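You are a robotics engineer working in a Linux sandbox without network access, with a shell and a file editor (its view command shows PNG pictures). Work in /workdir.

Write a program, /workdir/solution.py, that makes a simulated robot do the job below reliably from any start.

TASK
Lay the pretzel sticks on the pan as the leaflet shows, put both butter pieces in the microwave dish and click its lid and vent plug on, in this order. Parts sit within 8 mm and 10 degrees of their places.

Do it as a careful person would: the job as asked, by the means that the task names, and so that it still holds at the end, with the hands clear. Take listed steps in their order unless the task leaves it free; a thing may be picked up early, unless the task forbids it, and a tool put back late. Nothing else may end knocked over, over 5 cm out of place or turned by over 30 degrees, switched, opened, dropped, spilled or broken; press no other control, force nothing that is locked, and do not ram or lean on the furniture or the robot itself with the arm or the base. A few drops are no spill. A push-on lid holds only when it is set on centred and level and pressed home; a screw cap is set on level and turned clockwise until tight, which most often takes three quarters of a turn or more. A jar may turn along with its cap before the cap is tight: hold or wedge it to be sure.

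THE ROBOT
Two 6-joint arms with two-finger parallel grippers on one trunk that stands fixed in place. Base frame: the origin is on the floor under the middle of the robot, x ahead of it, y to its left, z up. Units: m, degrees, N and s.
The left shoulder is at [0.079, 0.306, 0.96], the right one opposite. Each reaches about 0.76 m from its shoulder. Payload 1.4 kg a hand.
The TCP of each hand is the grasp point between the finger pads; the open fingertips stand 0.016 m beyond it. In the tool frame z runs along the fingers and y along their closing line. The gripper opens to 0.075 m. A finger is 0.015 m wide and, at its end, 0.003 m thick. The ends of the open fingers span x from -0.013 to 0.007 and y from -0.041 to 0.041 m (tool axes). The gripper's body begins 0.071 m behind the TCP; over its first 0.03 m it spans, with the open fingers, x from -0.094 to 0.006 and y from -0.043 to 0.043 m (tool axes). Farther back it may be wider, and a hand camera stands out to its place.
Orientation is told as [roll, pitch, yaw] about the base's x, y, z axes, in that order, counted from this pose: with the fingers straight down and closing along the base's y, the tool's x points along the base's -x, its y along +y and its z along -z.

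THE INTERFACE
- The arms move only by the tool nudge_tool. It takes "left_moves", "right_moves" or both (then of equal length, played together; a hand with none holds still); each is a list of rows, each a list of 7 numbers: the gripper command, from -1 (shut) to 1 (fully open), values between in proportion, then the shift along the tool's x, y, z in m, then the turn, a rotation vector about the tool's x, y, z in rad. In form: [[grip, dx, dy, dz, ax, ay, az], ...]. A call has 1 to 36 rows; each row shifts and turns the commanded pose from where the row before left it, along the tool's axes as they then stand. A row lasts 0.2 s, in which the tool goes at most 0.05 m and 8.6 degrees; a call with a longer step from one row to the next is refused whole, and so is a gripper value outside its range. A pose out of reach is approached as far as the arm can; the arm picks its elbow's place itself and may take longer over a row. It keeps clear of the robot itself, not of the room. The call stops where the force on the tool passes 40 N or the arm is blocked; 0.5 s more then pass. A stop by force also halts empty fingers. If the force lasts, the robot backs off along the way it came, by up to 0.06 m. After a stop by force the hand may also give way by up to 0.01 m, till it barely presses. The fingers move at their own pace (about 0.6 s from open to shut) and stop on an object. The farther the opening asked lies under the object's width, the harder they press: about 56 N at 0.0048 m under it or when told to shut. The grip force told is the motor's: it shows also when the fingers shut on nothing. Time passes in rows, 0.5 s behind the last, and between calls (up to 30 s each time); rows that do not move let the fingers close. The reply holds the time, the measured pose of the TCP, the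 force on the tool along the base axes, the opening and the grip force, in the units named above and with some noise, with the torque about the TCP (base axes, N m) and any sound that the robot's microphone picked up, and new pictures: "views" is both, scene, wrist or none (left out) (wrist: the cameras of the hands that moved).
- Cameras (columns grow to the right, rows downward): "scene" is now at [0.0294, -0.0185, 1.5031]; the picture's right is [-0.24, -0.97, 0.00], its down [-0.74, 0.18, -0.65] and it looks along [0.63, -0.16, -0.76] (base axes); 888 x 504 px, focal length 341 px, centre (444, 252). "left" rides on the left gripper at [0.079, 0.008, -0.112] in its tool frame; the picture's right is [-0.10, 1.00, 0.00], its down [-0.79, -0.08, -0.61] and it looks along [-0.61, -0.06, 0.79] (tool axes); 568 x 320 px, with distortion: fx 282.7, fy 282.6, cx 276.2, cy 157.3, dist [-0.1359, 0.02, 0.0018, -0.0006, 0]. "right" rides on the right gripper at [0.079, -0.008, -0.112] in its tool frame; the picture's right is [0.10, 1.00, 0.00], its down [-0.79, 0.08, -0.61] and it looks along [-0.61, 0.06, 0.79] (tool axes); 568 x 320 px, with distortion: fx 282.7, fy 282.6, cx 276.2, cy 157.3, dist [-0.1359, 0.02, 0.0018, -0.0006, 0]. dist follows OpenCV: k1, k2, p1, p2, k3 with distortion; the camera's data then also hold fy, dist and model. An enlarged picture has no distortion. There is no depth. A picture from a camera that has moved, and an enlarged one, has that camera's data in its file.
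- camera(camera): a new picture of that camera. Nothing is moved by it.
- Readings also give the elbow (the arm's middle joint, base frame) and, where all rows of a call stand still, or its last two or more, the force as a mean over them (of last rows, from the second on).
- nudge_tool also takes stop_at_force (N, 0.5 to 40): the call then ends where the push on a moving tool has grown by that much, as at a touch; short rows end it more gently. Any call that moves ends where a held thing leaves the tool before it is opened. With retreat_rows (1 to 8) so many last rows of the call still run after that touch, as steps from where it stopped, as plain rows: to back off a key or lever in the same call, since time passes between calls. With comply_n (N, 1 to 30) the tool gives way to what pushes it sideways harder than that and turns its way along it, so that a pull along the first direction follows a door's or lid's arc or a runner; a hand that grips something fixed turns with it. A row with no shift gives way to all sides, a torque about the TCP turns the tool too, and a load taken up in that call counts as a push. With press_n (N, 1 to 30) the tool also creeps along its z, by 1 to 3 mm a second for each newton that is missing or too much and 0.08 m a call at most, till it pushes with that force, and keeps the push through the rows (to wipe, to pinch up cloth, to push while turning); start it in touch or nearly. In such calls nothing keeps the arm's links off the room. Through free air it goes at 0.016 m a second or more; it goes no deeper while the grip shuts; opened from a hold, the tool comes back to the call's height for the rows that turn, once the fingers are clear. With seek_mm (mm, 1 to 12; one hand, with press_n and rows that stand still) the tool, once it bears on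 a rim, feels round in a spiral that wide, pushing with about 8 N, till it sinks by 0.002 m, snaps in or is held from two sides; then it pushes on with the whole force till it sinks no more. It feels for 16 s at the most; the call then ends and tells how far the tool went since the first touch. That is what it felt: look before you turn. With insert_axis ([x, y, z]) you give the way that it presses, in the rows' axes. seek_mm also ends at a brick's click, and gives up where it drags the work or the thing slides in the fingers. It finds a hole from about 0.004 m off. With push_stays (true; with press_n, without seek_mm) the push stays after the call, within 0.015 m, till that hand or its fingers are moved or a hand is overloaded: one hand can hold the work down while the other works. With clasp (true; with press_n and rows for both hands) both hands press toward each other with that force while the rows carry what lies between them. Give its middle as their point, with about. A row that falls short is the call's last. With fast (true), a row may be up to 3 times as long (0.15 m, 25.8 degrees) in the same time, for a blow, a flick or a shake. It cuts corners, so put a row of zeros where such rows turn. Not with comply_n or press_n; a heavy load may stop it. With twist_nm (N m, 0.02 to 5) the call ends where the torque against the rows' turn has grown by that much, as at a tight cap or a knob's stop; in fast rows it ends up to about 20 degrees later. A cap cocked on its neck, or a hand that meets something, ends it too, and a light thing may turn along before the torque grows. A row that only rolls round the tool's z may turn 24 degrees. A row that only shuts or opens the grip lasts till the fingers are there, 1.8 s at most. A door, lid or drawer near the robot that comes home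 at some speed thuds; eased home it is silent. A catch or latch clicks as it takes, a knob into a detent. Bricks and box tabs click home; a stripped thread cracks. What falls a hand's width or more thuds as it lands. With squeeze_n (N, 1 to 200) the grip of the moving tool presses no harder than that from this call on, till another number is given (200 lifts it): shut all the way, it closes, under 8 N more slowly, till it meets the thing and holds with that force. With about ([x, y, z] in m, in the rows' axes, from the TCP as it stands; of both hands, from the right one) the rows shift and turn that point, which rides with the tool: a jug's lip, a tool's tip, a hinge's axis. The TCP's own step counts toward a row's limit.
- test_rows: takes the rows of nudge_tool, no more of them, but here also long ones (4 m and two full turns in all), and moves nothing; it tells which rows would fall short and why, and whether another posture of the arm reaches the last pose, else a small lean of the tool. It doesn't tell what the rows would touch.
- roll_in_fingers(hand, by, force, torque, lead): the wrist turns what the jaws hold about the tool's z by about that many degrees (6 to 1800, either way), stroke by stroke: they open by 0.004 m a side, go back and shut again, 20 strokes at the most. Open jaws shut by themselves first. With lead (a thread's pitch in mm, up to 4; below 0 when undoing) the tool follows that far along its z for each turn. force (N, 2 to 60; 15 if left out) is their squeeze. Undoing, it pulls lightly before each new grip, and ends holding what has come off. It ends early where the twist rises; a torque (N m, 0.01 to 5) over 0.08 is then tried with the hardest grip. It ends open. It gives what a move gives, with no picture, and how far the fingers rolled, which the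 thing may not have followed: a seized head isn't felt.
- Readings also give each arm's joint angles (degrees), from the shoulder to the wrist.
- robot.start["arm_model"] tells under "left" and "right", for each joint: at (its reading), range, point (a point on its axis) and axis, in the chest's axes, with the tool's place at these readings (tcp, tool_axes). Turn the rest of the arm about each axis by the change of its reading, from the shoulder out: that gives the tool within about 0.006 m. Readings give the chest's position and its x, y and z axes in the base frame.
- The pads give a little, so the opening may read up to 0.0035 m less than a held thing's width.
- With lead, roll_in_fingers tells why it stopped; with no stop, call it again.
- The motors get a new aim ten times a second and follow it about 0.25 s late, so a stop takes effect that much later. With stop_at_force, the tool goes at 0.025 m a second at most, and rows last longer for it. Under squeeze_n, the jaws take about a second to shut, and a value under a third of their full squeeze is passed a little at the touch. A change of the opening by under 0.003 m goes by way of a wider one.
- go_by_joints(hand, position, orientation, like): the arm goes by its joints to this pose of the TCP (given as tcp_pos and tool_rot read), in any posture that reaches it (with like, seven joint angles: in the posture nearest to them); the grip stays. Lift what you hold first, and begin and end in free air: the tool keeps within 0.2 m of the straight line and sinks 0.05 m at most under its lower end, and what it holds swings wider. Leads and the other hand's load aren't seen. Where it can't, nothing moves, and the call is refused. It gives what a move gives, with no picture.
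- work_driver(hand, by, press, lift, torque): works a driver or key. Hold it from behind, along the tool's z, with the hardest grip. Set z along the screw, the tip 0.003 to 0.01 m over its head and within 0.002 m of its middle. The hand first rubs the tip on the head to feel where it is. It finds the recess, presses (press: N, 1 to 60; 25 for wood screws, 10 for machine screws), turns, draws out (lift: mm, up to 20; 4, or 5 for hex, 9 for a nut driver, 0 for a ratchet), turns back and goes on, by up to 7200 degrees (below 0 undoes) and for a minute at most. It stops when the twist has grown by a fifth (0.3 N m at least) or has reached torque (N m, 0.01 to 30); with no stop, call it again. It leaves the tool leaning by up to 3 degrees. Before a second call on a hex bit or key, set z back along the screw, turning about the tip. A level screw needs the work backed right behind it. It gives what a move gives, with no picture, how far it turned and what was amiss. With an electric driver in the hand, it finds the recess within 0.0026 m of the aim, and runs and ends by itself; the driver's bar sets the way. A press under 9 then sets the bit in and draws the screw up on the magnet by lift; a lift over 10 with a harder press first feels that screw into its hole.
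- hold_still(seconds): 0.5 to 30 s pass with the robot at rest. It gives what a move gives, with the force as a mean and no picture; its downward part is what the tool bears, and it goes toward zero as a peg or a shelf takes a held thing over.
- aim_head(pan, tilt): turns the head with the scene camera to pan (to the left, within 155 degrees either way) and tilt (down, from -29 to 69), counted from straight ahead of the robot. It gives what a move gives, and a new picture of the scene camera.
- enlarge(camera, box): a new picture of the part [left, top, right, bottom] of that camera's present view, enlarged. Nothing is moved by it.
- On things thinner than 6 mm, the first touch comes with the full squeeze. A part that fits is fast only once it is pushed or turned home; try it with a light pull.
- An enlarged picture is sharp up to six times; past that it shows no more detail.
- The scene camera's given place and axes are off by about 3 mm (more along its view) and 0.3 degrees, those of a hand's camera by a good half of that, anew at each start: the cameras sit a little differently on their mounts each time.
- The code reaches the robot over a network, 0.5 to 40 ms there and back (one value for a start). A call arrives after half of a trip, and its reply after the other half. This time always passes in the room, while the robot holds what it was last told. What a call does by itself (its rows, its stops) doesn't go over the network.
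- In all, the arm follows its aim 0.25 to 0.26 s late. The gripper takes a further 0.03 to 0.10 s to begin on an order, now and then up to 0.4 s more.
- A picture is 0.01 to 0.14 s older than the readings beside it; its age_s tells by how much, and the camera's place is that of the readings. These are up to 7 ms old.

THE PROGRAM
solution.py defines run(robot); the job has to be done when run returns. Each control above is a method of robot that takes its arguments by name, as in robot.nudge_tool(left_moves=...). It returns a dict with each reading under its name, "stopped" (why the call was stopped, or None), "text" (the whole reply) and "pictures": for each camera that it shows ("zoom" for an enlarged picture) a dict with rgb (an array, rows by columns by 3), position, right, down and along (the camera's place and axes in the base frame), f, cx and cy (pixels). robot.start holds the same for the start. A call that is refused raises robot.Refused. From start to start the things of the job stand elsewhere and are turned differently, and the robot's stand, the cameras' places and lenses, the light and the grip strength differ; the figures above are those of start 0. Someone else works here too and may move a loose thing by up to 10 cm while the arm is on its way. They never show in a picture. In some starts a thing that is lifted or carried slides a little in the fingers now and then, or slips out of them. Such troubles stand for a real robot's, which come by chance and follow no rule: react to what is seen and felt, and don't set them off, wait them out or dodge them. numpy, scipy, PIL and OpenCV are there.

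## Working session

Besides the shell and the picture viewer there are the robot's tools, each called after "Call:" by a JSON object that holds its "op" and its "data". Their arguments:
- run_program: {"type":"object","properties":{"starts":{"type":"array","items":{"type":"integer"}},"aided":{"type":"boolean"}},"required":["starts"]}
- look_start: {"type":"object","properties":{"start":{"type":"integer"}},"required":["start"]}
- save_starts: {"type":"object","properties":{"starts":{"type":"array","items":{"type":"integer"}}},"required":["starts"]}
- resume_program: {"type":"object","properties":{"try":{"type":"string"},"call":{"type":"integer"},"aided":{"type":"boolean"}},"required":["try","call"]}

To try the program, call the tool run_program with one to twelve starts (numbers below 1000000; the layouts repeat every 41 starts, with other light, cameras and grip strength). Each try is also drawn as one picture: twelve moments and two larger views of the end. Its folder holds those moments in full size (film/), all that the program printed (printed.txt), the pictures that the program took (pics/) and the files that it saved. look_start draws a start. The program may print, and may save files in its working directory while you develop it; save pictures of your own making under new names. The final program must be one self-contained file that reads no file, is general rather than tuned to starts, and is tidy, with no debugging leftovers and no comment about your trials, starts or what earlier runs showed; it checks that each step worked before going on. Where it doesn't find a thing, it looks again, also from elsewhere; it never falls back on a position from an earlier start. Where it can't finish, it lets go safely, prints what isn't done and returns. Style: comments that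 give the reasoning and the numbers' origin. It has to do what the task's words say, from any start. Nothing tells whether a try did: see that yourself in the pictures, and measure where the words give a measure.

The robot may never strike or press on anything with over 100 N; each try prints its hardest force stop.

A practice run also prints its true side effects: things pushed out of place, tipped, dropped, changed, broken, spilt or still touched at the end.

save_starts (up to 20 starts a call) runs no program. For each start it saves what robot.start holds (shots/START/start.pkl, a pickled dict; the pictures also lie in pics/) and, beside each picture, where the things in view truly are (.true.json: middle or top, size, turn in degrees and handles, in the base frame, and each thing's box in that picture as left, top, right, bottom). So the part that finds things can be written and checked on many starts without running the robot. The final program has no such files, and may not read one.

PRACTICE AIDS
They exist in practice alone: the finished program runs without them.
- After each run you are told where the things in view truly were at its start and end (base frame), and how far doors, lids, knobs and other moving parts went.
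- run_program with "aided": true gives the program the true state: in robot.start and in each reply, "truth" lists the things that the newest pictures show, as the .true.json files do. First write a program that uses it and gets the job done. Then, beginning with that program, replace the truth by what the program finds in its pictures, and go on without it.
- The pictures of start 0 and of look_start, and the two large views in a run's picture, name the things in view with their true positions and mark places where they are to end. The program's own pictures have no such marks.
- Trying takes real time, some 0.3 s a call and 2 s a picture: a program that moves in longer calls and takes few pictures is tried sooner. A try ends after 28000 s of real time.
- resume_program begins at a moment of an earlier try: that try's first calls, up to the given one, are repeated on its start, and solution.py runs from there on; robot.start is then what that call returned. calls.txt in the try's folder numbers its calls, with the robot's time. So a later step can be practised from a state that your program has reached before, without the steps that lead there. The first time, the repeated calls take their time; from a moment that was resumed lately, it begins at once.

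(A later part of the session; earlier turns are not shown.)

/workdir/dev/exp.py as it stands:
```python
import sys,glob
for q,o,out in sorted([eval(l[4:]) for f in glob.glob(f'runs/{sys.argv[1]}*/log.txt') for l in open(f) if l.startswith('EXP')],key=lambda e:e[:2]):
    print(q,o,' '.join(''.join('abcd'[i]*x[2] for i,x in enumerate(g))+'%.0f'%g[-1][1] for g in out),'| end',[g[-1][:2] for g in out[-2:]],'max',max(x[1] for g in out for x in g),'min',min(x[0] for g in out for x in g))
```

Call:
{"op": "run_program", "data": {"starts": [44,71,45]}}

```text
start 44: the program ran to its end; ended at 1598 s after 920 calls; force stops 0; side effects: salted stick broken; rye stick broken; salted stick broken; rye stick broken; picture: runs/018_start44/film.png
truly, at the start (base frame, m): fluted pan middle [0.414, -0.098, 0.734], turned -85.0 degrees; salted pretzel stick middle [0.41, 0.389, 0.751], turned 0.0 degrees; rye pretzel stick middle [0.411, 0.201, 0.751], turned -1.0 degrees; salted pretzel stick middle [0.414, 0.342, 0.751], turned -1.0 degrees; rye pretzel stick middle [0.405, 0.295, 0.751], turned 1.0 degrees; salted pretzel stick middle [0.288, 0.11, 0.746], turned 169.0 degrees; rye pretzel stick middle [0.268, 0.25, 0.737], turned -108.0 degrees; salted pretzel stick middle [0.413, 0.248, 0.751], turned 0.0 degrees; microwave dish middle [0.382, -0.398, 0.748], turned -84.0 degrees; whole butter stick middle [0.286, -0.452, 0.747], turned -90.0 degrees; half butter stick middle [0.286, -0.298, 0.747], turned 152.0 degrees; microwave dish lid middle [0.496, -0.405, 0.737], turned -95.0 degrees; vent plug middle [0.28, -0.065, 0.736], turned -91.0 degrees; butter board middle [0.285, -0.407, 0.728], turned -90.0 degrees; plug rest middle [0.277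, -0.21, 0.731], turned -90.0 degrees; dough board middle [0.41, 0.248, 0.732], turned -90.0 degrees
truly, at the end (base frame, m): fluted pan middle [0.414, -0.098, 0.734], turned -85.0 degrees; salted pretzel stick middle [0.411, 0.39, 0.751], turned 0.0 degrees; rye pretzel stick middle [0.414, 0.199, 0.751], turned 0.0 degrees; salted pretzel stick middle [0.416, 0.341, 0.751], turned -1.0 degrees; rye pretzel stick middle [0.406, 0.295, 0.751], turned 1.0 degrees; salted pretzel stick middle [0.283, 0.109, 0.745], turned 170.0 degrees; rye pretzel stick middle [0.271, 0.249, 0.737], turned -108.0 degrees; salted pretzel stick middle [0.413, 0.248, 0.751], turned 0.0 degrees; microwave dish middle [0.382, -0.398, 0.748], turned -84.0 degrees; whole butter stick middle [0.286, -0.452, 0.747], turned -90.0 degrees; half butter stick middle [0.286, -0.298, 0.747], turned 152.0 degrees; microwave dish lid middle [0.496, -0.405, 0.737], turned -95.0 degrees; vent plug middle [0.28, -0.065, 0.736], turned -91.0 degrees; dough board middle [0.41, 0.248, 0.732], turned -90.0 degrees; caddy handle middle [0.292, -0.655, 0.751], turned 0.0 degrees; butter board middle [0.285, -0.407, 0.728], turned -90.0 degrees

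start 71: the program ran to its end; ended at 1587 s after 924 calls; force stops 0; side effects: salted stick broken; salted stick broken; salted stick broken; salted stick broken; picture: runs/018_start71/film.png
truly, at the start (base frame, m): fluted pan middle [0.635, -0.012, 0.734], turned -89.0 degrees; salted pretzel stick middle [0.565, 0.472, 0.751], turned 2.0 degrees; rye pretzel stick middle [0.571, 0.284, 0.751], turned 1.0 degrees; salted pretzel stick middle [0.57, 0.425, 0.751], turned 1.0 degrees; rye pretzel stick middle [0.562, 0.378, 0.751], turned 3.0 degrees; salted pretzel stick middle [0.567, 0.237, 0.751], turned 3.0 degrees; rye pretzel stick middle [0.577, 0.19, 0.751], turned 1.0 degrees; salted pretzel stick middle [0.572, 0.331, 0.751], turned 1.0 degrees; microwave dish middle [0.59, -0.305, 0.748], turned -90.0 degrees; whole butter stick middle [0.437, -0.352, 0.741], turned 85.0 degrees; half butter stick middle [0.513, -0.278, 0.747], turned 69.0 degrees; microwave dish lid middle [0.7, -0.306, 0.737], turned -85.0 degrees; vent plug middle [0.438, -0.175, 0.736], turned 100.0 degrees; dough board middle [0.569, 0.331, 0.732], turned -88.0 degrees; caddy handle middle [0.492, -0.555, 0.751], turned 0.0 degrees; caddy slat middle [0.547, -0.55, 0.753], turned -90.0 degrees
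truly, at the end (base frame, m): fluted pan middle [0.635, -0.012, 0.734], turned -89.0 degrees; salted pretzel stick middle [0.565, 0.473, 0.751], turned 2.0 degrees; rye pretzel stick middle [0.568, 0.285, 0.751], turned 1.0 degrees; salted pretzel stick middle [0.571, 0.422, 0.751], turned 1.0 degrees; rye pretzel stick middle [0.563, 0.377, 0.751], turned 3.0 degrees; salted pretzel stick middle [0.567, 0.237, 0.751], turned 3.0 degrees; rye pretzel stick middle [0.576, 0.191, 0.751], turned 2.0 degrees; salted pretzel stick middle [0.57, 0.331, 0.751], turned 1.0 degrees; microwave dish middle [0.59, -0.305, 0.748], turned -90.0 degrees; whole butter stick middle [0.437, -0.352, 0.741], turned 85.0 degrees; half butter stick middle [0.513, -0.278, 0.747], turned 69.0 degrees; microwave dish lid middle [0.7, -0.306, 0.737], turned -85.0 degrees; vent plug middle [0.438, -0.175, 0.736], turned 100.0 degrees; dough board middle [0.569, 0.331, 0.732], turned -88.0 degrees; leaflet middle [0.847, 0.204, 0.83], turned -85.0 degrees; caddy handle middle [0.492, -0.555, 0.751], turned 0.0 degrees

start 45: the program ran to its end; ended at 1592 s after 917 calls; force stops 0; side effects: salted stick broken; salted stick broken; salted stick broken; picture: runs/018_start45/film.png
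truly, at the start (base frame, m): fluted pan middle [0.439, -0.042, 0.734], turned -90.0 degrees; salted pretzel stick middle [0.437, 0.443, 0.751], turned -5.0 degrees; rye pretzel stick middle [0.425, 0.301, 0.751], turned -152.0 degrees; salted pretzel stick middle [0.437, 0.396, 0.751], turned -6.0 degrees; rye pretzel stick middle [0.275, 0.303, 0.737], turned 87.0 degrees; salted pretzel stick middle [0.413, 0.21, 0.751], turned -4.0 degrees; rye pretzel stick middle [0.418, 0.162, 0.751], turned -5.0 degrees; salted pretzel stick middle [0.248, 0.125, 0.737], turned -82.0 degrees; microwave dish middle [0.38, -0.347, 0.748], turned -93.0 degrees; whole butter stick middle [0.27, -0.403, 0.747], turned -93.0 degrees; half butter stick middle [0.245, -0.285, 0.747], turned 43.0 degrees; microwave dish lid middle [0.48, -0.369, 0.737], turned -89.0 degrees; vent plug middle [0.267, -0.064, 0.736], turned 2.0 degrees; plug rest middle [0.277, -0.16, 0.731], turned -90.0 degrees; dough board middle [0.425, 0.303, 0.732], turned -95.0 degrees; butter board middle [0.273, -0.358, 0.728], turned -93.0 degrees
truly, at the end (base frame, m): fluted pan middle [0.439, -0.042, 0.734], turned -90.0 degrees; salted pretzel stick middle [0.439, 0.442, 0.751], turned -4.0 degrees; rye pretzel stick middle [0.428, 0.3, 0.751], turned -152.0 degrees; salted pretzel stick middle [0.44, 0.392, 0.751], turned -5.0 degrees; rye pretzel stick middle [0.277, 0.303, 0.737], turned 88.0 degrees; salted pretzel stick middle [0.413, 0.208, 0.751], turned -4.0 degrees; rye pretzel stick middle [0.42, 0.16, 0.751], turned -6.0 degrees; salted pretzel stick middle [0.248, 0.121, 0.737], turned -82.0 degrees; microwave dish middle [0.38, -0.347, 0.748], turned -93.0 degrees; whole butter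 stick middle [0.27, -0.403, 0.747], turned -93.0 degrees; half butter stick middle [0.245, -0.285, 0.747], turned 43.0 degrees; microwave dish lid middle [0.48, -0.369, 0.737], turned -89.0 degrees; vent plug middle [0.267, -0.064, 0.736], turned 2.0 degrees; dough board middle [0.425, 0.303, 0.732], turned -95.0 degrees; caddy handle middle [0.292, -0.605, 0.751], turned 0.0 degrees; caddy slat middle [0.347, -0.6, 0.753], turned -90.0 degrees
```

```bash
cd /workdir && python3 dev/exp.py 018
```

```text
2.5 21 5 5 2 6 6 2 4 3 4 5 2 5 5 4 2 1 6 6 5 2 3 2 5 2 | end [(21.8, 4.7), (23.5, 2.2)] max 6.4 min 21.4
2.5 21 4 5 7 3 5 3 4 6 6 3 5 5 2 5 5 3 2 4 2 5 b5 2 b5 6 | end [(21.8, 4.6), (21.4, 5.9)] max 12.5 min 21.0
2.5 21 2 a4 2 5 5 c0 2 a5 a4 b4 a4 2 b3 2 a3 2 2 2 a3 a3 2 2 2 a2 | end [(21.7, 2.1), (21.4, 2.3)] max 12.1 min 19.5
3 22 2 3 2 b4 a4 4 2 5 4 3 5 3 5 b4 3 a4 a4 3 a4 a5 a4 a4 4 2 | end [(22.4, 3.9), (23.8, 2.1)] max 12.3 min 21.8
3 22 3 2 4 a4 3 a0 0 0 0 0 0 1 0 0 1 0 0 0 0 0 0 0 0 0 | end [(22.6, 0.3), (21.8, 0.1)] max 11.3 min 20.3
3 22 3 a4 3 2 2 2 3 2 a3 a0 0 0 0 0 0 0 0 0 0 0 0 0 0 0 | end [(22.9, 0.0), (22.9, 0.1)] max 4.0 min 20.5
3 23 b3 2 a0 0 0 0 0 0 0 0 0 0 0 0 0 0 0 0 0 0 0 0 0 0 | end [(23.8, 0.2), (22.8, 0.2)] max 8.3 min 21.1
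3 23 a3 2 3 4 2 2 a3 2 a2 a0 0 0 0 0 0 0 0 0 0 0 0 0 0 0 | end [(23.9, 0.1), (23.2, 0.0)] max 3.8 min 22.0
3 23 a3 3 0 0 0 0 0 0 0 0 0 0 0 0 0 0 0 0 0 0 0 0 0 0 | end [(23.6, 0.1), (22.6, 0.2)] max 2.7 min 22.3
4 22.5 3 3 3 a0 0 0 0 0 0 0 0 0 0 0 0 0 0 0 0 0 0 0 0 0 | end [(22.1, 0.2), (22.4, 0.1)] max 3.4 min 21.4
4 22.5 4 3 4 a0 0 0 0 0 0 0 0 0 0 1 0 0 0 0 0 0 0 0 0 0 | end [(23.0, 0.0), (22.1, 0.0)] max 4.0 min 21.0
4 22.5 a3 3 3 3 2 4 4 3 3 3 a3 0 0 0 0 0 0 0 0 0 0 0 0 0 | end [(22.0, 0.0), (22.0, 0.1)] max 7.4 min 20.8
5 22 5 3 a4 4 a0 0 0 1 0 1 0 0 0 0 0 0 0 0 1 0 0 0 0 0 | end [(21.8, 0.2), (22.8, 0.1)] max 5.3 min 20.7
5 22 4 4 ab4 a3 a4 a4 4 a4 a3 ac4 a13 a3 a3 a3 a3 3 a2 a3 b8 a3 a3 a3 a3 b8 | end [(22.1, 2.9), (20.2, 8.2)] max 12.7 min 20.2
5 22 a5 a3 a3 a4 a3 a4 b2 a3 a3 3 3 3 3 a8 a3 a3 3 a3 3 a3 4 a2 2 3 | end [(22.3, 2.2), (22.3, 2.7)] max 13.7 min 20.1
5 23 3 b7 3 2 a3 3 a2 a3 a2 a2 a3 a3 3 3 b4 a2 3 2 3 2 a3 b3 2 a2 | end [(23.1, 2.5), (23.5, 2.2)] max 10.2 min 21.1
5 23 a3 a3 2 3 a3 3 a2 3 a4 a3 a3 a3 b3 a3 2 b4 a4 a3 a3 3 a3 a3 a3 a3 | end [(23.5, 2.7), (23.2, 3.3)] max 9.4 min 21.2
5 23 3 3 a3 a4 a2 a3 a2 a2 a4 3 a2 a2 a3 a2 a2 a3 a2 a3 1 0 0 0 1 1 | end [(23.2, 0.6), (22.3, 0.7)] max 4.3 min 21.1
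7 23.6 a0 0 0 0 0 0 0 0 0 0 0 0 0 0 0 1 0 0 0 0 0 0 0 0 | end [(23.8, 0.2), (23.8, 0.1)] max 0.8 min 22.4
7 23.6 a2 2 2 2 2 a2 b2 1 a3 a3 a2 2 2 2 2 2 2 2 a2 2 2 a3 a2 3 | end [(23.8, 1.7), (23.8, 2.6)] max 10.4 min 22.3
7 23.6 3 3 2 a3 2 2 2 a2 2 2 b2 2 3 2 3 2 2 2 3 a2 3 2 a3 2 | end [(23.9, 2.6), (23.9, 2.5)] max 8.5 min 22.3
```

```bash
cd /workdir && cat dev/x1.py && cat dev/exp.py && wc -l src/*.py && ls runs | tail -20
```

```text
REG = [(3, 23), (5, 23), (4, 22.5), (3, 22), (2.5, 21), (5, 22), (7, 23.6)]
RNG = np.random.default_rng(1)
def raw(s, seq, **k):
    r = s.robot.nudge_tool(**{s.name + '_moves': [[2 * o * MM / FULL_GAP - 1, 0, 0, 0, 0, 0, 0] for o in seq]}, **k); s.read(r)
    if r['stopped']: s.command = s.reading
    return round(s.gap * 1e3, 1), r[s.name + '_gripper_force'], int(bool(r['stopped']))
@wrap(Arm, 'grip')
def _(old, s, opening, **k):
    if 'squeeze_n' not in k: return old(s, opening, **k)
    q, o = REG[LAST['i']]; out = []; p0 = s.pose.copy()
    for n in range(24):
        s.opening = RNG.uniform(.037, .042); s.send([s.command] * 4)
        s.follow([p0 @ frame((0, 0.002 * (-1) ** n, 0))])
        out.append([raw(s, [o] * 2, squeeze_n=q), raw(s, [o] * 8), raw(s, [o] * 8)])
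    note('EXP', (q, o, out))
    old(s, 0.04); s.move(backed(s.pose, 0.04))
    raise Setback('exp')
@wrap(Job, 'do')
def _(old, s):
    for arm in s.arms: arm.move(arm.park, 0.045)
    s.head.aim(0, 58); survey(s.world, s.head); arm = s.arms[0]; s.calibrate(arm)
    for LAST['i'], p in enumerate(s.world.all(Stick)):
        try: s.take(Planner(s.world, p).direct([arm], p.place, None, p.place))
        except Exception as e: note(e)
import sys,glob
for q,o,out in sorted([eval(l[4:]) for f in glob.glob(f'runs/{sys.argv[1]}*/log.txt') for l in open(f) if l.startswith('EXP')],key=lambda e:e[:2]):
    print(q,o,' '.join(''.join('abcd'[i]*x[2] for i,x in enumerate(g))+'%.0f'%g[-1][1] for g in out),'| end',[g[-1][:2] for g in out[-2:]],'max',max(x[1] for g in out for x in g),'min',min(x[0] for g in out for x in g))
   136 src/10_geometry.py
   395 src/20_shapes.py
   338 src/30_estimate.py
   269 src/40_arm.py
   269 src/50_survey.py
   326 src/60_plan.py
   373 src/70_job.py
  2106 total
015_start45
015_start55
015_start66
015_start69
015_start71
015_start73
016_start44
016_start45
016_start55
016_start66
016_start69
016_start71
016_start73
016_start8
017_start44
017_start71
017_start73
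018_start44
018_start45
018_start71
```

```bash
cd /workdir && cat src/40_arm.py
```

```text
# ---------------------------------------------------------------------------------------------
# The arms
# ---------------------------------------------------------------------------------------------

FINGERS_DOWN = np.diag([-1.0, 1.0, -1.0])
FULL_GAP = 0.075

# robot.start["arm_model"], turned to the posture SQUARE (upper arm upright, forearm level,
# fingers down) and told from the first joint's axis at shoulder height.
SQUARE = np.array([0, 0, 90, 90, 90, 0]) * DEG
PIVOTS = np.array([(0, 0, 0), (0.02, 0, 0), (0.02, 0, 0.264), (0.265, 0, 0.324), (0.265, 0, 0.25), (0.265, 0, 0.25)])
SQUARE_TOOL = frame((0.221, 0, 0.0837), FINGERS_DOWN)
WRIST = apply(inv(SQUARE_TOOL), PIVOTS[4])              # where the last two axes meet, tool frame
UPPER_ARM, FOREARM, WRIST_DROP = norm(np.diff(PIVOTS[1:5], axis=0), axis=1)
ELBOW_STRAIGHT = math.atan2(0.06, 0.245)                # the forearm is cranked
JOINT_RANGE = np.array([(-148, 173), (-88, 118), (2, 175), (-88, 88), (2, 178), (-118, 118)]) * DEG

STIFFNESS = np.array([80, 80, 80, 10, 10, 10])          # N m per rad that a joint trails its command
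FRICTION_LAG = np.array([0.18, 0.72, 0.3, 0.2, 0.22, 0.27]) * DEG   # how far it trails in free air

# The errors of an arm that are estimated, and their spread before anything is seen: 2 to 6
# degrees in all, mostly in the wrist.
OFFSET, PLAY, SAG, LOCAL, BASE, MOUNT = (slice(6 * k, 6 * k + 6) for k in range(6))
LOCAL_SPREAD = np.array([0.08, 0.1, 0.1, 0.15, 0.15, 0.15]) * DEG
ARM_SPREAD = np.r_[np.array([0.5, 1.0, 1.2, 2.5, 2.0, 2.0]) * DEG,      # the joints' zeros
                   np.array([0.05, 0.03, 0.03, 0.05, 0.06, 0.06]) * DEG,    # play, taken up by moving
                   np.array([0, 0.3, 0.3, 0.15, 0.1, 0]) * DEG,         # give under the hand's weight
                   LOCAL_SPREAD,                                        # the rest, valid near one posture
                   spread(8, 0.7),                                      # the arm's seat on the trunk
                   spread(1.8, 0.18)]                                   # the camera's seat on the hand
USUAL_PLAY = np.array([-0.13, -0.02, 0, -0.03, -0.07, 0]) * DEG


def tool_pose(position, pitch=0.0, yaw=0.0, roll=0.0):
    """A pose of the tool; with pitch above zero the fingers point away from the camera's side."""
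    return frame(position, turn((0, 0, yaw)) @ turn((0, -pitch, 0)) @ turn((roll, 0, 0)) @ FINGERS_DOWN)


def tool_angles(pose):
    """(pitch, yaw, roll) as tool_pose takes them."""
    m = pose[:3, :3] @ FINGERS_DOWN
    return np.array([math.asin(np.clip(m[2, 0], -1, 1)), math.atan2(m[1, 0], m[0, 0]), math.atan2(m[2, 1], m[2, 2])])


def between(start, goal, share):
    """A pose on the way.  Blending the angles keeps the yaw from swinging through the wrist's stop."""
    a, b = tool_angles(start), tool_angles(goal)
    return tool_pose(start[:3, 3] + share * (goal[:3, 3] - start[:3, 3]), *(a + share * (b - a)))


class Arm:
    """One arm with its camera.  `pose` is the tool's estimated true pose; all goals are true poses."""
    roughness = (0.15, 0.15, 0.05)

    def __init__(self, robot, world, name):
        self.robot, self.world, self.name = robot, world, name
        side = self.side = 1 if name == "left" else -1
        self.seat = frame((0.06, 0.3 * side, robot.start["chest position"][2]))
        self.axes = np.array([(0, 0, -side), (0, 1, 0), (0, 1, 0), (0, 1, 0), (side, 0, 0), (0, 0, side)], float)
        self.errors, self.cast = np.zeros(len(ARM_SPREAD)), np.zeros(2)
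        self.errors[PLAY] = USUAL_PLAY
        world.enter(self, ARM_SPREAD)
        self.play = np.zeros(6)                 # -1 to 1: which way each joint has last moved
        self.lag = np.array([-FRICTION_LAG, FRICTION_LAG])      # going down, going up; adapts
        self.joints, self.held, self.opening, self.snaps = None, None, FULL_GAP, 0
        self.read(robot.start)
        self.command = self.reading
        self.mount = inv(self.reading) @ given_pose(robot.start["pictures"][name])
        # Beside the table's front, where the arm hides nothing of it from the head.
        self.park = tool_pose((0.2, 0.5 * side, 0.98), 10 * DEG, 25 * DEG * side)

    # Kinematics

    def chain(self, joints, seat):
        """Points on the joints' axes, the axes, and the tool's pose."""
        pose, points, axes = seat, [], []
        for pivot, axis, angle in zip(PIVOTS, self.axes, joints - SQUARE):
            points.append(apply(pose, pivot))
            axes.append(pose[:3, :3] @ axis)
            rotation = turn(axis * angle)
            pose = pose @ frame(pivot - rotation @ pivot, rotation)
        return np.array(points), np.array(axes), pose @ SQUARE_TOOL

    @staticmethod
    def jacobian(points, axes, tool):
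        return np.vstack([np.cross(axes, tool[:3, 3] - points).T, axes.T])

    def posture(self, pose):
        """The true joint angles for a pose, elbow up, or None if it is out of reach."""
        local = self.unseat @ pose
        x, y, z = apply(local, WRIST)
        azimuth = math.atan2(y, x)
        m = turn((0, 0, -azimuth)) @ local[:3, :3] @ FINGERS_DOWN
        nod, swing, spin = math.atan2(m[0, 2], m[2, 2]), math.asin(-m[1, 2]), math.atan2(m[1, 0], m[1, 1])
        out = math.hypot(x, y) + WRIST_DROP * math.sin(nod) - PIVOTS[1, 0]
        high = z + WRIST_DROP * math.cos(nod)
        cosine = (out ** 2 + high ** 2 - UPPER_ARM ** 2 - FOREARM ** 2) / (2 * UPPER_ARM * FOREARM)
        if abs(cosine) > math.cos(5 * DEG):
            return None
        bend = math.acos(cosine)
        shoulder = math.atan2(out, high) - math.atan2(FOREARM * math.sin(bend), UPPER_ARM + FOREARM * cosine)
        elbow = bend + ELBOW_STRAIGHT
        return np.array([-self.side * azimuth, shoulder, elbow, nod - shoulder - elbow + math.pi,
                         math.pi / 2 + self.side * swing, self.side * spin])

    def solve(self, pose, margin=1.5 * DEG):
        """The joint readings at which the tool truly has this pose, or None."""
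        posture = self.posture(pose)
        if posture is None:
            return None
        joints = posture - self.bias
        inside = np.all((joints > JOINT_RANGE[:, 0] + margin) & (joints < JOINT_RANGE[:, 1] - margin))
        return joints if inside else None

    def spare_reach(self, pose):
        """How much farther the arm could stretch at this pose; 0 if a joint would be near its stop."""
        joints = self.solve(pose, 4 * DEG)
        if joints is None:
            return 0.0
        return (UPPER_ARM + FOREARM) * (1 - math.cos((joints[2] + self.bias[2] - ELBOW_STRAIGHT) / 2))

    # The estimate of the true pose

    def read(self, reply):
        """Take in a reply.  Joint angles come in steps of 0.1 degree; the finer TCP refines them."""
        roll, pitch, yaw = np.array(reply[self.name + "_tool_rot"]) * DEG
        self.reading = tool_pose(reply[self.name + "_tcp_pos"], -pitch, yaw, roll)
        self.gap = reply[self.name + "_finger_gap"]
        # The fingers are never told to shut all the way, so they press only on a thing.
        self.presses = reply[self.name + "_gripper_force"] > 1
        self.force = np.array(reply[self.name + "_contact_force"])
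        joints = np.delete(reply[self.name + "_joint angles"], 2) * DEG     # the third is a dummy
        points, axes, tool = self.chain(joints, self.seat)
        deviations = spread(0.15, 0.06)
        slope = self.jacobian(points, axes, tool) / deviations[:, None]
        joints += np.linalg.solve(slope.T @ slope + np.eye(6) / (0.04 * DEG) ** 2,
                                  slope.T @ (twist_to(self.reading, tool) / deviations))
        if self.joints is not None:
            keep = math.exp(-norm(joints - self.joints) / (25 * DEG))
            self.errors[LOCAL] *= keep
            self.world.fade(self.world.slots[self][LOCAL], keep, LOCAL_SPREAD)
        self.joints = joints
        self.correct(0)

    def correct(self, change):
        errors = self.errors = self.errors + change
        seat = twisted(self.seat, errors[BASE])
        points, axes, tool = self.chain(self.joints + errors[OFFSET], seat)
        # The hand's weight bends the long links in step with its lever, and tips the light wrist
        # joints to one end of their play.
        arms = np.cross(axes, apply(tool, (-0.035, 0, -0.135)) - points) @ -UP
        self.load = np.r_[arms[:3] / 0.5, np.tanh(arms[3:] / 0.004)]
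        self.bias = errors[OFFSET] + errors[PLAY] * self.play + errors[SAG] * self.load + errors[LOCAL]
        points, axes, self.pose = self.chain(self.joints + self.bias, seat)
        self.slope, self.unseat = self.jacobian(points, axes, self.pose), inv(seat)

    def effect_on_tool(self, point):
        """How the errors move a point that rides with the tool."""
        slope = lever(point - self.pose[:3, 3]) @ self.slope
        return np.hstack([slope, slope * self.play, slope * self.load, slope,
                          lever(point - self.seat[:3, 3]), np.zeros((6, 6))])

    def effect_on_view(self, view, point):
        effect = self.effect_on_tool(point)
        effect[:, MOUNT] = lever(point - view.eye) @ axes_of(self.pose)
        return effect

    # The camera

    def eye(self, given):
        return self.pose @ twisted(self.mount, self.errors[MOUNT])

    def blinds(self):
        """Corners of the convex pieces of the gripper that stand in the camera's view."""
        pieces = [[(x, y, -0.056) for x in (-0.09, -0.03, 0.012) for y in (-0.06, 0, 0.06)]]
        for s, k in itertools.product((-1, 1), range(len(FINGER) - 1)):
            pieces.append([(x, s * (self.gap / 2 + y), z) for z, slant, thickness in FINGER[k:k + 2]
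                           for x in (slant, FINGER_BACK) for y in (0, thickness)])
        pieces.append([(0.012, y, z) for y in (-0.07, 0, 0.07) for z in (-0.06, -0.1)])
        return [apply(self.pose, piece) for piece in pieces]

    def look(self):
        return View(self.robot.camera(camera=self.name)["pictures"][self.name], self)

    # Moving

    def send(self, commands, **options):
        """Play commanded poses (as the motors read them), one a row."""
        grip, rows, last = 2 * self.opening / FULL_GAP - 1, [], self.command
        for command in commands:
            twist = twist_to(inv(last) @ command, np.eye(4))
            parts = max(1, math.ceil(max(norm(twist[:3]) / 0.049, norm(twist[3:]) / (8.5 * DEG))))
            for part in range(parts):
                shift = turn(-twist[3:] * part / parts) @ twist[:3] / parts
                rows.append([float(value) for value in (grip, *shift, *twist[3:] / parts)])
            last = command
        for first in range(0, len(rows), 36):
            reply = self.robot.nudge_tool(**{self.name + "_moves": rows[first:first + 36]}, **options)
            self.read(reply)
            self.snaps += reply["text"].count("snap") - reply["text"].count("pop")
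            if reply["stopped"] or "out of reach" in reply["text"]:
                self.command = self.reading         # the robot has reset its command, too
                raise Setback(f"the {self.name} arm {reply['stopped'] or 'fell short'}")
        self.command = last
        if self.held and not self.presses:
            raise Setback(f"the fingers no longer press on the {self.held.name}")

    def follow(self, poses, push=0.0, still=0.06 * DEG, **options):
        """Go through true poses, a row each, bearing down with a force that grows to `push`.

        Friction makes each joint trail its command by a nearly constant angle, so the command
        leads by that much in the way that the joint is going.  The lead is learnt as we go.
        """
        commands, last, before = [], self.joints, self.joints
        lift = self.slope[2] / STIFFNESS            # the lead that makes the tool pull up with 1 N
        weight = self.held.weight if self.held else 0
        way, run = np.zeros(6), np.zeros(6)
        for number, pose in enumerate(poses, 1):
            joints = self.solve(pose)
            if joints is None and number == len(poses):
                raise Setback(f"the {self.name} arm can't reach that far")
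            if joints is None:
                continue
            step = joints - last
            run = np.where(step * run < -1e-9, step, run + step)    # travel since the last reversal
            way = np.where(np.abs(run) > still, np.sign(run), 0)
            lead = np.where(way > 0, self.lag[1], np.where(way < 0, self.lag[0], self.lag.mean(0)))
            aim = joints + lead + lift * (weight - push * number / len(poses))
            commands.append(self.chain(aim, self.seat)[2])
            last = joints
        self.send(commands + commands[-1:], **options)
        short = last - self.joints
        if not push:
            for row, sign in enumerate((-1, 1)):
                learnt = self.lag[row] + 0.5 * short * (way == sign)
                self.lag[row] = np.clip(learnt, sign * FRICTION_LAG - 0.7 * DEG, sign * FRICTION_LAG + 0.7 * DEG)
        moved = np.where(np.abs(run) > 0.6 * DEG, run, self.joints - before)
        self.play = np.clip(self.play + moved / (0.15 * DEG), -1, 1)
        self.correct(0)

    @staticmethod
    def route(corners, step):
        """Straight legs through these poses, at most `step` a row (turns count at 0.3 m of lever), easing in and out."""
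        lengths = [max(norm(b[:3, 3] - a[:3, 3]), 0.3 * norm(tool_angles(b) - tool_angles(a)), 1e-9)
                   for a, b in zip(corners, corners[1:])]
        shares = np.linspace(0, 1, 1 + math.ceil(1.35 * sum(lengths) / step))[1:]
        eased = (0.3 * shares + 0.7 * shares ** 2 * (3 - 2 * shares)) * sum(lengths)
        legs = np.minimum(np.interp(eased, np.cumsum([0] + lengths), range(len(corners))), len(lengths) - 1e-9)
        return [between(corners[int(leg)], corners[int(leg) + 1], leg % 1) for leg in legs]

    def move(self, goal, step=0.012, **options):
        self.follow(self.route([self.pose, goal], step), **options)

    def miss(self, goal):
        """How far the tool is off: sideways, or half as much as in height, or 1 mm a degree."""
        off = twist_to(goal, self.pose)
        return max(norm(off[:2]), abs(off[2]) / 1.5, norm(off[3:]) / DEG * MM)

    def settle(self, goal, tolerance, tries=6):
        """The joints stick and slip in steps worth about 1 mm, so aim again until it is near enough."""
        for _ in range(tries):
            if self.miss(goal) < tolerance:
                break
            self.move(goal, 0.006)
        return self.miss(goal) < tolerance

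    def grip(self, opening, **options):
        self.opening = opening
        self.send([self.command] * 2, **options)
```

```bash
cd /workdir && cat src/70_job.py
```

```text
# ---------------------------------------------------------------------------------------------
# The job
# ---------------------------------------------------------------------------------------------

HOVER = 0.026                       # this far over a grip, the fingertips clear every part's top
IN_PLACE = (0.0065, 7 * DEG)        # the task's 8 mm and 10 degrees, less the error of measuring
PATIENCE = 12                       # rounds without a step gained, after which the job is given up

# Where a part is aimed in turn until it goes home, in units of its play; x is away from the dish's middle.
NUDGES = ((0, 0), (1, 0), (0, 1), (0, -1), (-1, 0))

# One of `parts` has to go to `spot`, a pose on `anchor`.
Step = collections.namedtuple("Step", "kind parts anchor spot")


def sits(part, anchor, spot):
    return not part.holder and np.all(np.less(part.off(anchor.place @ spot), IN_PLACE))


def clicks_on(part, anchor):
    return anchor is not None and isinstance(part, (Lid, Plug))


class Job:
    def __init__(self, robot):
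        self.robot, self.world = robot, World()
        self.head = Head(robot, self.world)
        self.arms = [Arm(robot, self.world, name) for name in ("left", "right")]
        self.uncalibrated = list(self.arms)
        self.rounds = collections.Counter()     # how many were spent on each step
        self.attempt = None                     # the tool's pose for the grip, shove or landing under way

    # Looking and travelling

    def travel(self, arm, goal):
        arm.follow(arm.route(Planner(self.world, arm.held).way(arm, goal), 0.03 if arm.held else 0.045))

    def park(self, arm):
        if norm(twist_to(arm.park, arm.pose)[:3]) > 0.04:
            self.travel(arm, arm.park)

    def look(self, arm, *needed, doubtful=None):
        """Learn from all that the hand's camera shows; the needed things must be among it."""
        world, view, doubtful = self.world, arm.look(), doubtful or arm.held
        near = [thing for thing in world.things if norm(thing.centre - view.eye) < 0.5 and thing is not doubtful]
        shown = [thing for thing in sorted(near, key=lambda thing: thing.roughness[1]) if world.observe(view, thing)]
        if doubtful:
            world.reconsider(view, doubtful, self.head)
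            shown += [doubtful] * world.observe(view, doubtful)
        for thing in needed:
            if thing not in shown:
                world.lose(thing)
                raise Setback(f"the {thing.name} is not where it was expected")
        return view

    def search(self, kind):
        """Look for a thing that the head doesn't find with the hands' cameras, all along the table."""
        for arm, stations in zip(self.arms, ((0.15, 0.4), (0.9, 0.65))):
            for station in stations * (not arm.held):
                pose = tool_pose((*(self.world.corner + (0.05, -station)), TABLE + 0.16), -10 * DEG)
                while arm.spare_reach(pose) < 0.005 and norm(pose[:2, 3] - arm.seat[:2, 3]) > 0.3:
                    pose[:2, 3] -= 0.02 * unit(pose[:2, 3] - arm.seat[:2, 3])
                self.travel(arm, pose)
                if spot_missing(self.world, self.look(arm), kind):
                    return
        self.world.lost = [thing for thing in self.world.lost if not isinstance(thing, kind)]   # doubted finds count again
        raise Setback(f"no {kind.name} is to be seen")

    def calibrate(self, arm):
        """Learn the arm's errors by looking at the pan from postures that differ in every joint."""
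        world, pan = self.world, self.world.one(Pan)
        planner, towards = Planner(world), pan.centre - arm.seat[:3, 3]
        azimuth = math.atan2(towards[1], towards[0])
        fingers = Fingers(np.eye(4))
        fingers.holder = arm
        world.enter(fingers, spread(0.2, 0.1))
        for number, (pitch, yaw, roll, height) in enumerate(((12, 0, 0, 0.13), (15, 40, 12, 0.11), (28, 5, -15, 0.08),
                                                             (12, -40, -8, 0.15), (-10, -10, 12, 0.11))):
            pose = tool_pose((0, 0, TABLE + height), pitch * DEG, azimuth / 2 + yaw * DEG, roll * DEG)
            pose[:2, 3] = (pan.centre + 0.07 * pose[:3, 0])[:2]
            for _ in range(15):     # draw back towards the shoulder until it is easy to reach
                if arm.spare_reach(pose) > 0.01 and planner.clearance(arm, pose) > 0.025:
                    break
                pose[:2, 3] -= 0.02 * unit(towards[:2])
            else:
                continue
            self.travel(arm, pose)
            if number == 0:
                view = arm.look()
                pixels = view.project(apply(pan.pose, sole(0.14, 0.08, 0.01)))[None]
                chroma = tones(view.sample(view.rgb, pixels)[view.sample(view.free, pixels) > 0.5])[:, 1:]
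                arm.cast = np.quantile(chroma, 0.35, axis=0)
            world.observe(self.look(arm), fingers)
        world.forget(fingers)
        self.uncalibrated.remove(arm)
        self.park(arm)

    # Taking and leaving

    def close_in(self, arm, part, goal):
        """From the viewpoint down to the goal, which is a function of the estimates."""
        arm.move(backed(goal(), HOVER), 0.02)
        self.look(arm, part)
        arm.settle(backed(goal(), HOVER - 0.003), 0.0015, 3)
        arm.move(goal(), 0.008)
        arm.settle(goal(), 0.0015, 2)
        if arm.miss(goal()) > 0.004:
            raise Setback(f"the fingers didn't get down beside the {part.name}")

    def take(self, plan):
        """Pick the part up, unless from near it turns out to be in its place already."""
        world, arm, part = self.world, plan.arm, plan.part
        planned = Planner(world, part).berth(arm, part.place, plan.grasp, True)
        self.attempt, arm.opening = planned.at(part.place), FULL_GAP
        self.travel(arm, Planner(world).viewpoint(arm, self.attempt))
        self.look(arm, part, doubtful=part)
        if plan.anchor and not clicks_on(part, plan.anchor) and sits(part, plan.anchor, plan.spot):
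            return
        berth = Planner(world, part, steady=True).berth(arm, part.place, plan.grasp, True)
        if not berth or berth.cost > planned.cost + 5:
            self.attempt = None
            raise Setback(f"from near, the grip planned for the {part.name} looks poor")
        arm.opening = berth.opening
        self.close_in(arm, part, lambda: berth.at(part.place))
        arm.grip(part.pinch, squeeze_n=part.squeeze)
        if not arm.presses or arm.gap > 1.15 * part.width:
            arm.grip(berth.opening)
            arm.move(backed(arm.pose, HOVER))
            world.lose(part)
            raise Setback(f"the fingers missed the {part.name}")
        # The pads square and centre the part; along them it stays where it was.
        ideal = inv(plan.grasp)
        off = twist_to(inv(arm.pose) @ part.place @ berth.turn, ideal)
        part.pose, part.holder, arm.held = twisted(ideal, off * (1, 0, 1, 0, 1, 0)), arm, part
        world.enter(part, spread((1, 0.5, 0.7), 1))
        arm.move(backed(arm.pose, HOVER))
        self.look(arm)              # if it has swung in the fingers, the way must allow for that

    def shove(self, plan):
        arm, part = plan.arm, plan.part
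        self.attempt, arm.opening = part.place @ plan.grasp, FULL_GAP
        over = frame((part.centre - self.attempt[:3, 3]) * (0.7, 0.7, 0)) @ self.attempt
        before = part.place
        self.travel(arm, Planner(self.world).viewpoint(arm, over if arm.spare_reach(over) > 0.003 else self.attempt))
        self.look(arm, part, doubtful=part)
        if part.off(before)[0] > 0.006:
            self.attempt = None
            raise Setback(f"from near, the {part.name} lies otherwise than planned for")
        arm.opening = plan.opening
        self.close_in(arm, part, lambda: part.place @ plan.grasp)
        # In short legs, so as to stop before the push grows if the part jams.
        start, legs = part.place @ plan.grasp, math.ceil(norm(plan.shift) / 0.012)
        for leg in range(1, legs + 1):
            goal = frame(plan.shift * leg / legs) @ start
            arm.move(goal, 0.006)
            if arm.miss(goal) > 0.007:
                break
        part.pose = frame((arm.pose - start)[:3, 3] * (1, 1, 0) - 0.005 * unit(plan.shift)) @ part.pose
        self.world.enter(part, spread((5, 5, 1), (2, 2, 6)))
        self.world.mishaps.append(start)        # if it has to be shoved again, then in another way
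        back = frame(-0.005 * unit(plan.shift)) @ arm.pose
        arm.follow(arm.route([arm.pose, back, backed(back, 0.045)], 0.012))
        self.look(arm, part)

    def let_go(self, arm):
        part = arm.held
        part.pose, part.holder, arm.held = part.place, None, None
        self.world.enter(part, spread(3, 3))
        arm.grip(part.width + 0.005)

    def set_down(self, arm, poses):
        """Lower the held part through these poses.  Tells whether it got to the end."""
        aim = raised(poses[-1], -arm.held.sink)
        arm.follow(arm.route([arm.pose, *poses, aim], 0.005))
        arm.settle(aim, 0.0012, 2)
        # With one end on the dish's divider, the butter's middle stays 4 to 5 mm high.
        caught = arm.pose[2, 3] > poses[-1][2, 3] + 0.0027 and arm.force[2] > 3
        return arm.miss(poses[-1]) < 0.005 and not caught

    def press_home(self, arm, goal):
        """Set the held part on and bear down, harder and harder.  Tells whether it snapped in."""
        arm.snaps = 0
        arm.move(goal, 0.005)
        for push in (5, 12, 20, 27, 33, 39, 45):
            # If it stays 3 mm high, it sits on an edge, and more force would only shoot the dish away.
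            if arm.snaps or arm.force[2] > 32 or (push > 12 and arm.pose[2, 3] > goal[2, 3] + 0.003):
                break
            arm.follow([goal], push=push)
        arm.follow([goal])
        return arm.snaps > 0

    def leave(self, plan):
        """Carry the held part to its spot, set it down or click it on, and check that it is there."""
        world, arm, part = self.world, plan.arm, plan.part
        clicks, anchors = clicks_on(part, plan.anchor), [plan.anchor] * bool(plan.anchor)

        def place():
            return plan.anchor.place @ plan.spot if plan.anchor else plan.spot

        def descent(nudge=(0, 0), steady=True):
            """The tool's poses from the part's first touch on, and the part's pose in the hand at the end.

            A part that has swung is set on its lower end and laid down round that.
            """
            aim = place() @ flat(*np.multiply(nudge, math.copysign(part.play, plan.spot[0, 3])), 0)
            berth = Planner(world, part, steady).landing(aim, clicks)
            if not berth:
                raise Setback(f"there is no room for the fingers at the {part.name}'s place")
            goal, level = berth.at(aim), inv(berth.grasp)
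            angle = twist_to(level, part.pose)[4]
            end = min(((s * part.face[0], 0, -part.foot) for s in (-1, 1)), key=lambda end: apply(goal @ part.pose, end)[2])
            return [goal @ frame(apply(level, end) - apply(part.swung(share * angle), end))
                    for share in np.linspace(1, 0, 1 + round(abs(angle) / (4 * DEG)))[::-1]], level

        def over(height):
            return raised(poses[-1], poses[0][2, 3] - poses[-1][2, 3] + height)

        poses, _ = descent(steady=False)
        self.attempt = poses[-1]
        self.travel(arm, Planner(world, part).viewpoint(arm, over(0), part.hang - over(0)[2, 3] + poses[-1][2, 3]))
        self.look(arm, *anchors)
        poses, _ = descent((-isinstance(part, Butter), 0))      # the butter passes the rim with room to spare
        above = over(min(0.06, arm.pose[2, 3] - poses[0][2, 3]))
        if arm.spare_reach(above):
            arm.settle(above, 0.004, 2)
        arm.move(over(0.016))
        for nudge in NUDGES:
            self.look(arm, *anchors)
            poses, level = descent(nudge)
            arm.settle(over(0.013), 0.001, 4)
            if self.press_home(arm, poses[-1]) if clicks else self.set_down(arm, poses):
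                break
            arm.move(over(0.018))
        else:
            raise Setback(f"the {part.name} doesn't go home")
        part.pose = level
        self.let_go(arm)
        part.pose[2, 3] = place()[2, 3]
        arm.move(backed(arm.pose, 0.04))
        self.look(arm, *[part] * (not clicks))
        if clicks and arm.snaps > 0 and sits(part, plan.anchor, plan.spot):
            world.fasten(part)

    def check_grips(self):
        """Find out what the fingers hold: a part may have slipped out, or stuck where it should have been left."""
        reply = self.robot.hold_still(seconds=1)
        for arm in self.arms:
            arm.read(reply)
            if arm.held and not arm.presses:
                self.world.lose(arm.held)
                arm.held = None
            if not arm.held and arm.opening < 0.03:
                arm.grip(arm.gap + 0.01)

    def clear_view(self):
        """Get the arms out of the head's view.  A held part stays low over a free spot, in case it slips."""
        for arm in self.arms:
            if not arm.held:
                self.park(arm)
                continue
            planner = Planner(self.world, arm.held)
            plan = planner.aside(self.arms, arm.held.centre)
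            if plan:
                self.travel(arm, planner.viewpoint(arm, planner.landing(plan.spot, False).at(plan.spot), arm.held.hang))

    # The steps

    def next_step(self):
        """The first step that is not done, or None."""
        world = self.world
        for kind, base in ((SaltedStick, Pan), (RyeStick, Pan), (WholeButter, Dish), (HalfButter, Dish),
                           (Lid, Dish), (Plug, ClosedDish)):
            if kind not in world.kinds:
                continue
            if not world.all(base):
                return Step(base, [], None, None)
            anchor, parts = world.one(base), world.all(kind)
            # From the right, so that sticks from the board aren't carried over those already laid.
            spots = sorted(kind.spots, key=lambda spot: (anchor.pose @ spot)[1, 3])
            placed = [part for part in parts if not clicks_on(part, anchor) and any(sits(part, anchor, spot) for spot in spots)]
            for spot in spots:
                if not any(sits(part, anchor, spot) for part in placed):
                    return Step(kind, [part for part in parts if part not in placed], anchor, spot)
        return None

    def plan(self, step):
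        """The next transfer or shove towards that step, or None."""
        world, place = self.world, step.anchor.place @ step.spot
        room = moved_balls(place, part_balls(step.kind))
        blockers = [part for part in world.all(Part) if not part.holder
                    and min((box.distance(room[:, :3]) - room[:, 3]).min() for box in part.boxes()) < -0.003]
        for arm in self.arms:
            if arm.held:
                planner = Planner(world, arm.held)
                berth = arm.held in step.parts and not blockers and planner.landing(place, clicks_on(arm.held, step.anchor))
                if berth and berth.cost < RISKY:
                    return Plan(0, arm.held, arm, berth.grasp, step.anchor, step.spot)
                return planner.aside(self.arms, place[:3, 3])
        if len(blockers) > 1 or (blockers and blockers[0] not in step.parts):
            planner = Planner(world, max(blockers, key=lambda part: part.centre[2]))
            return planner.aside(self.arms, place[:3, 3]) or planner.shove(self.arms)
        planners = [Planner(world, part) for part in blockers or step.parts]
        plan = cheapest(planner.direct(self.arms, planner.part.place, step.anchor, step.spot) for planner in planners)
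        for planner in planners:
            if not plan or plan.cost > RISKY:
                plan = cheapest([plan, planner.relay(self.arms, step.anchor, step.spot)])
        if plan and plan.cost < RISKY:
            return plan
        return cheapest(planner.shove(self.arms) for planner in planners if not plan or planner.part is plan.part) or plan

    def advance(self):
        """Do one thing towards the first step that is not done.  Tells whether there was one."""
        if self.uncalibrated:
            survey(self.world, self.head)
        while self.uncalibrated and self.world.all(Pan):
            self.calibrate(self.uncalibrated[0])
        self.check_grips()
        self.clear_view()
        survey(self.world, self.head)
        step = self.next_step()
        if not step:
            return False
        self.rounds[step.kind, str(step.spot)] += 1
        if not step.parts:
            self.search(step.kind)
            return True
        plan = self.plan(step)
        if not plan:
            raise Setback(f"no way is found to put a {step.kind.name} in its place")
        if isinstance(plan, Shove):
            self.shove(plan)
        elif not plan.part.holder:
            self.take(plan)
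        if plan.part.holder:
            self.leave(plan)
        return True

    def wind_up(self):
        """Put down what the hands still hold, and take them away."""
        self.check_grips()
        for arm in self.arms:
            plan = arm.held and Planner(self.world, arm.held).aside(self.arms, arm.held.centre)
            if plan:
                self.leave(plan)
            elif arm.held:
                self.let_go(arm)
            self.park(arm)

    def do(self):
        for arm in self.arms:
            arm.move(arm.park, 0.045)
        self.head.aim(0, 58)
        for _ in range(5 * PATIENCE):
            try:
                self.attempt = None
                if max(self.rounds.values(), default=0) >= PATIENCE or not self.advance():
                    break
            except (Setback, self.robot.Refused) as setback:
                print("Setback:", setback)
                if self.attempt is not None:
                    self.world.mishaps.append(self.attempt)
        for _ in range(3):
            try:
                self.wind_up()
                break
            except (Setback, self.robot.Refused) as setback:
                print("Setback:", setback)
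        step = self.next_step()
        print(f"Not done: the {step.kind.name}, and all that comes after it." if step else "All done.")


def run(robot):
    Job(robot).do()
```

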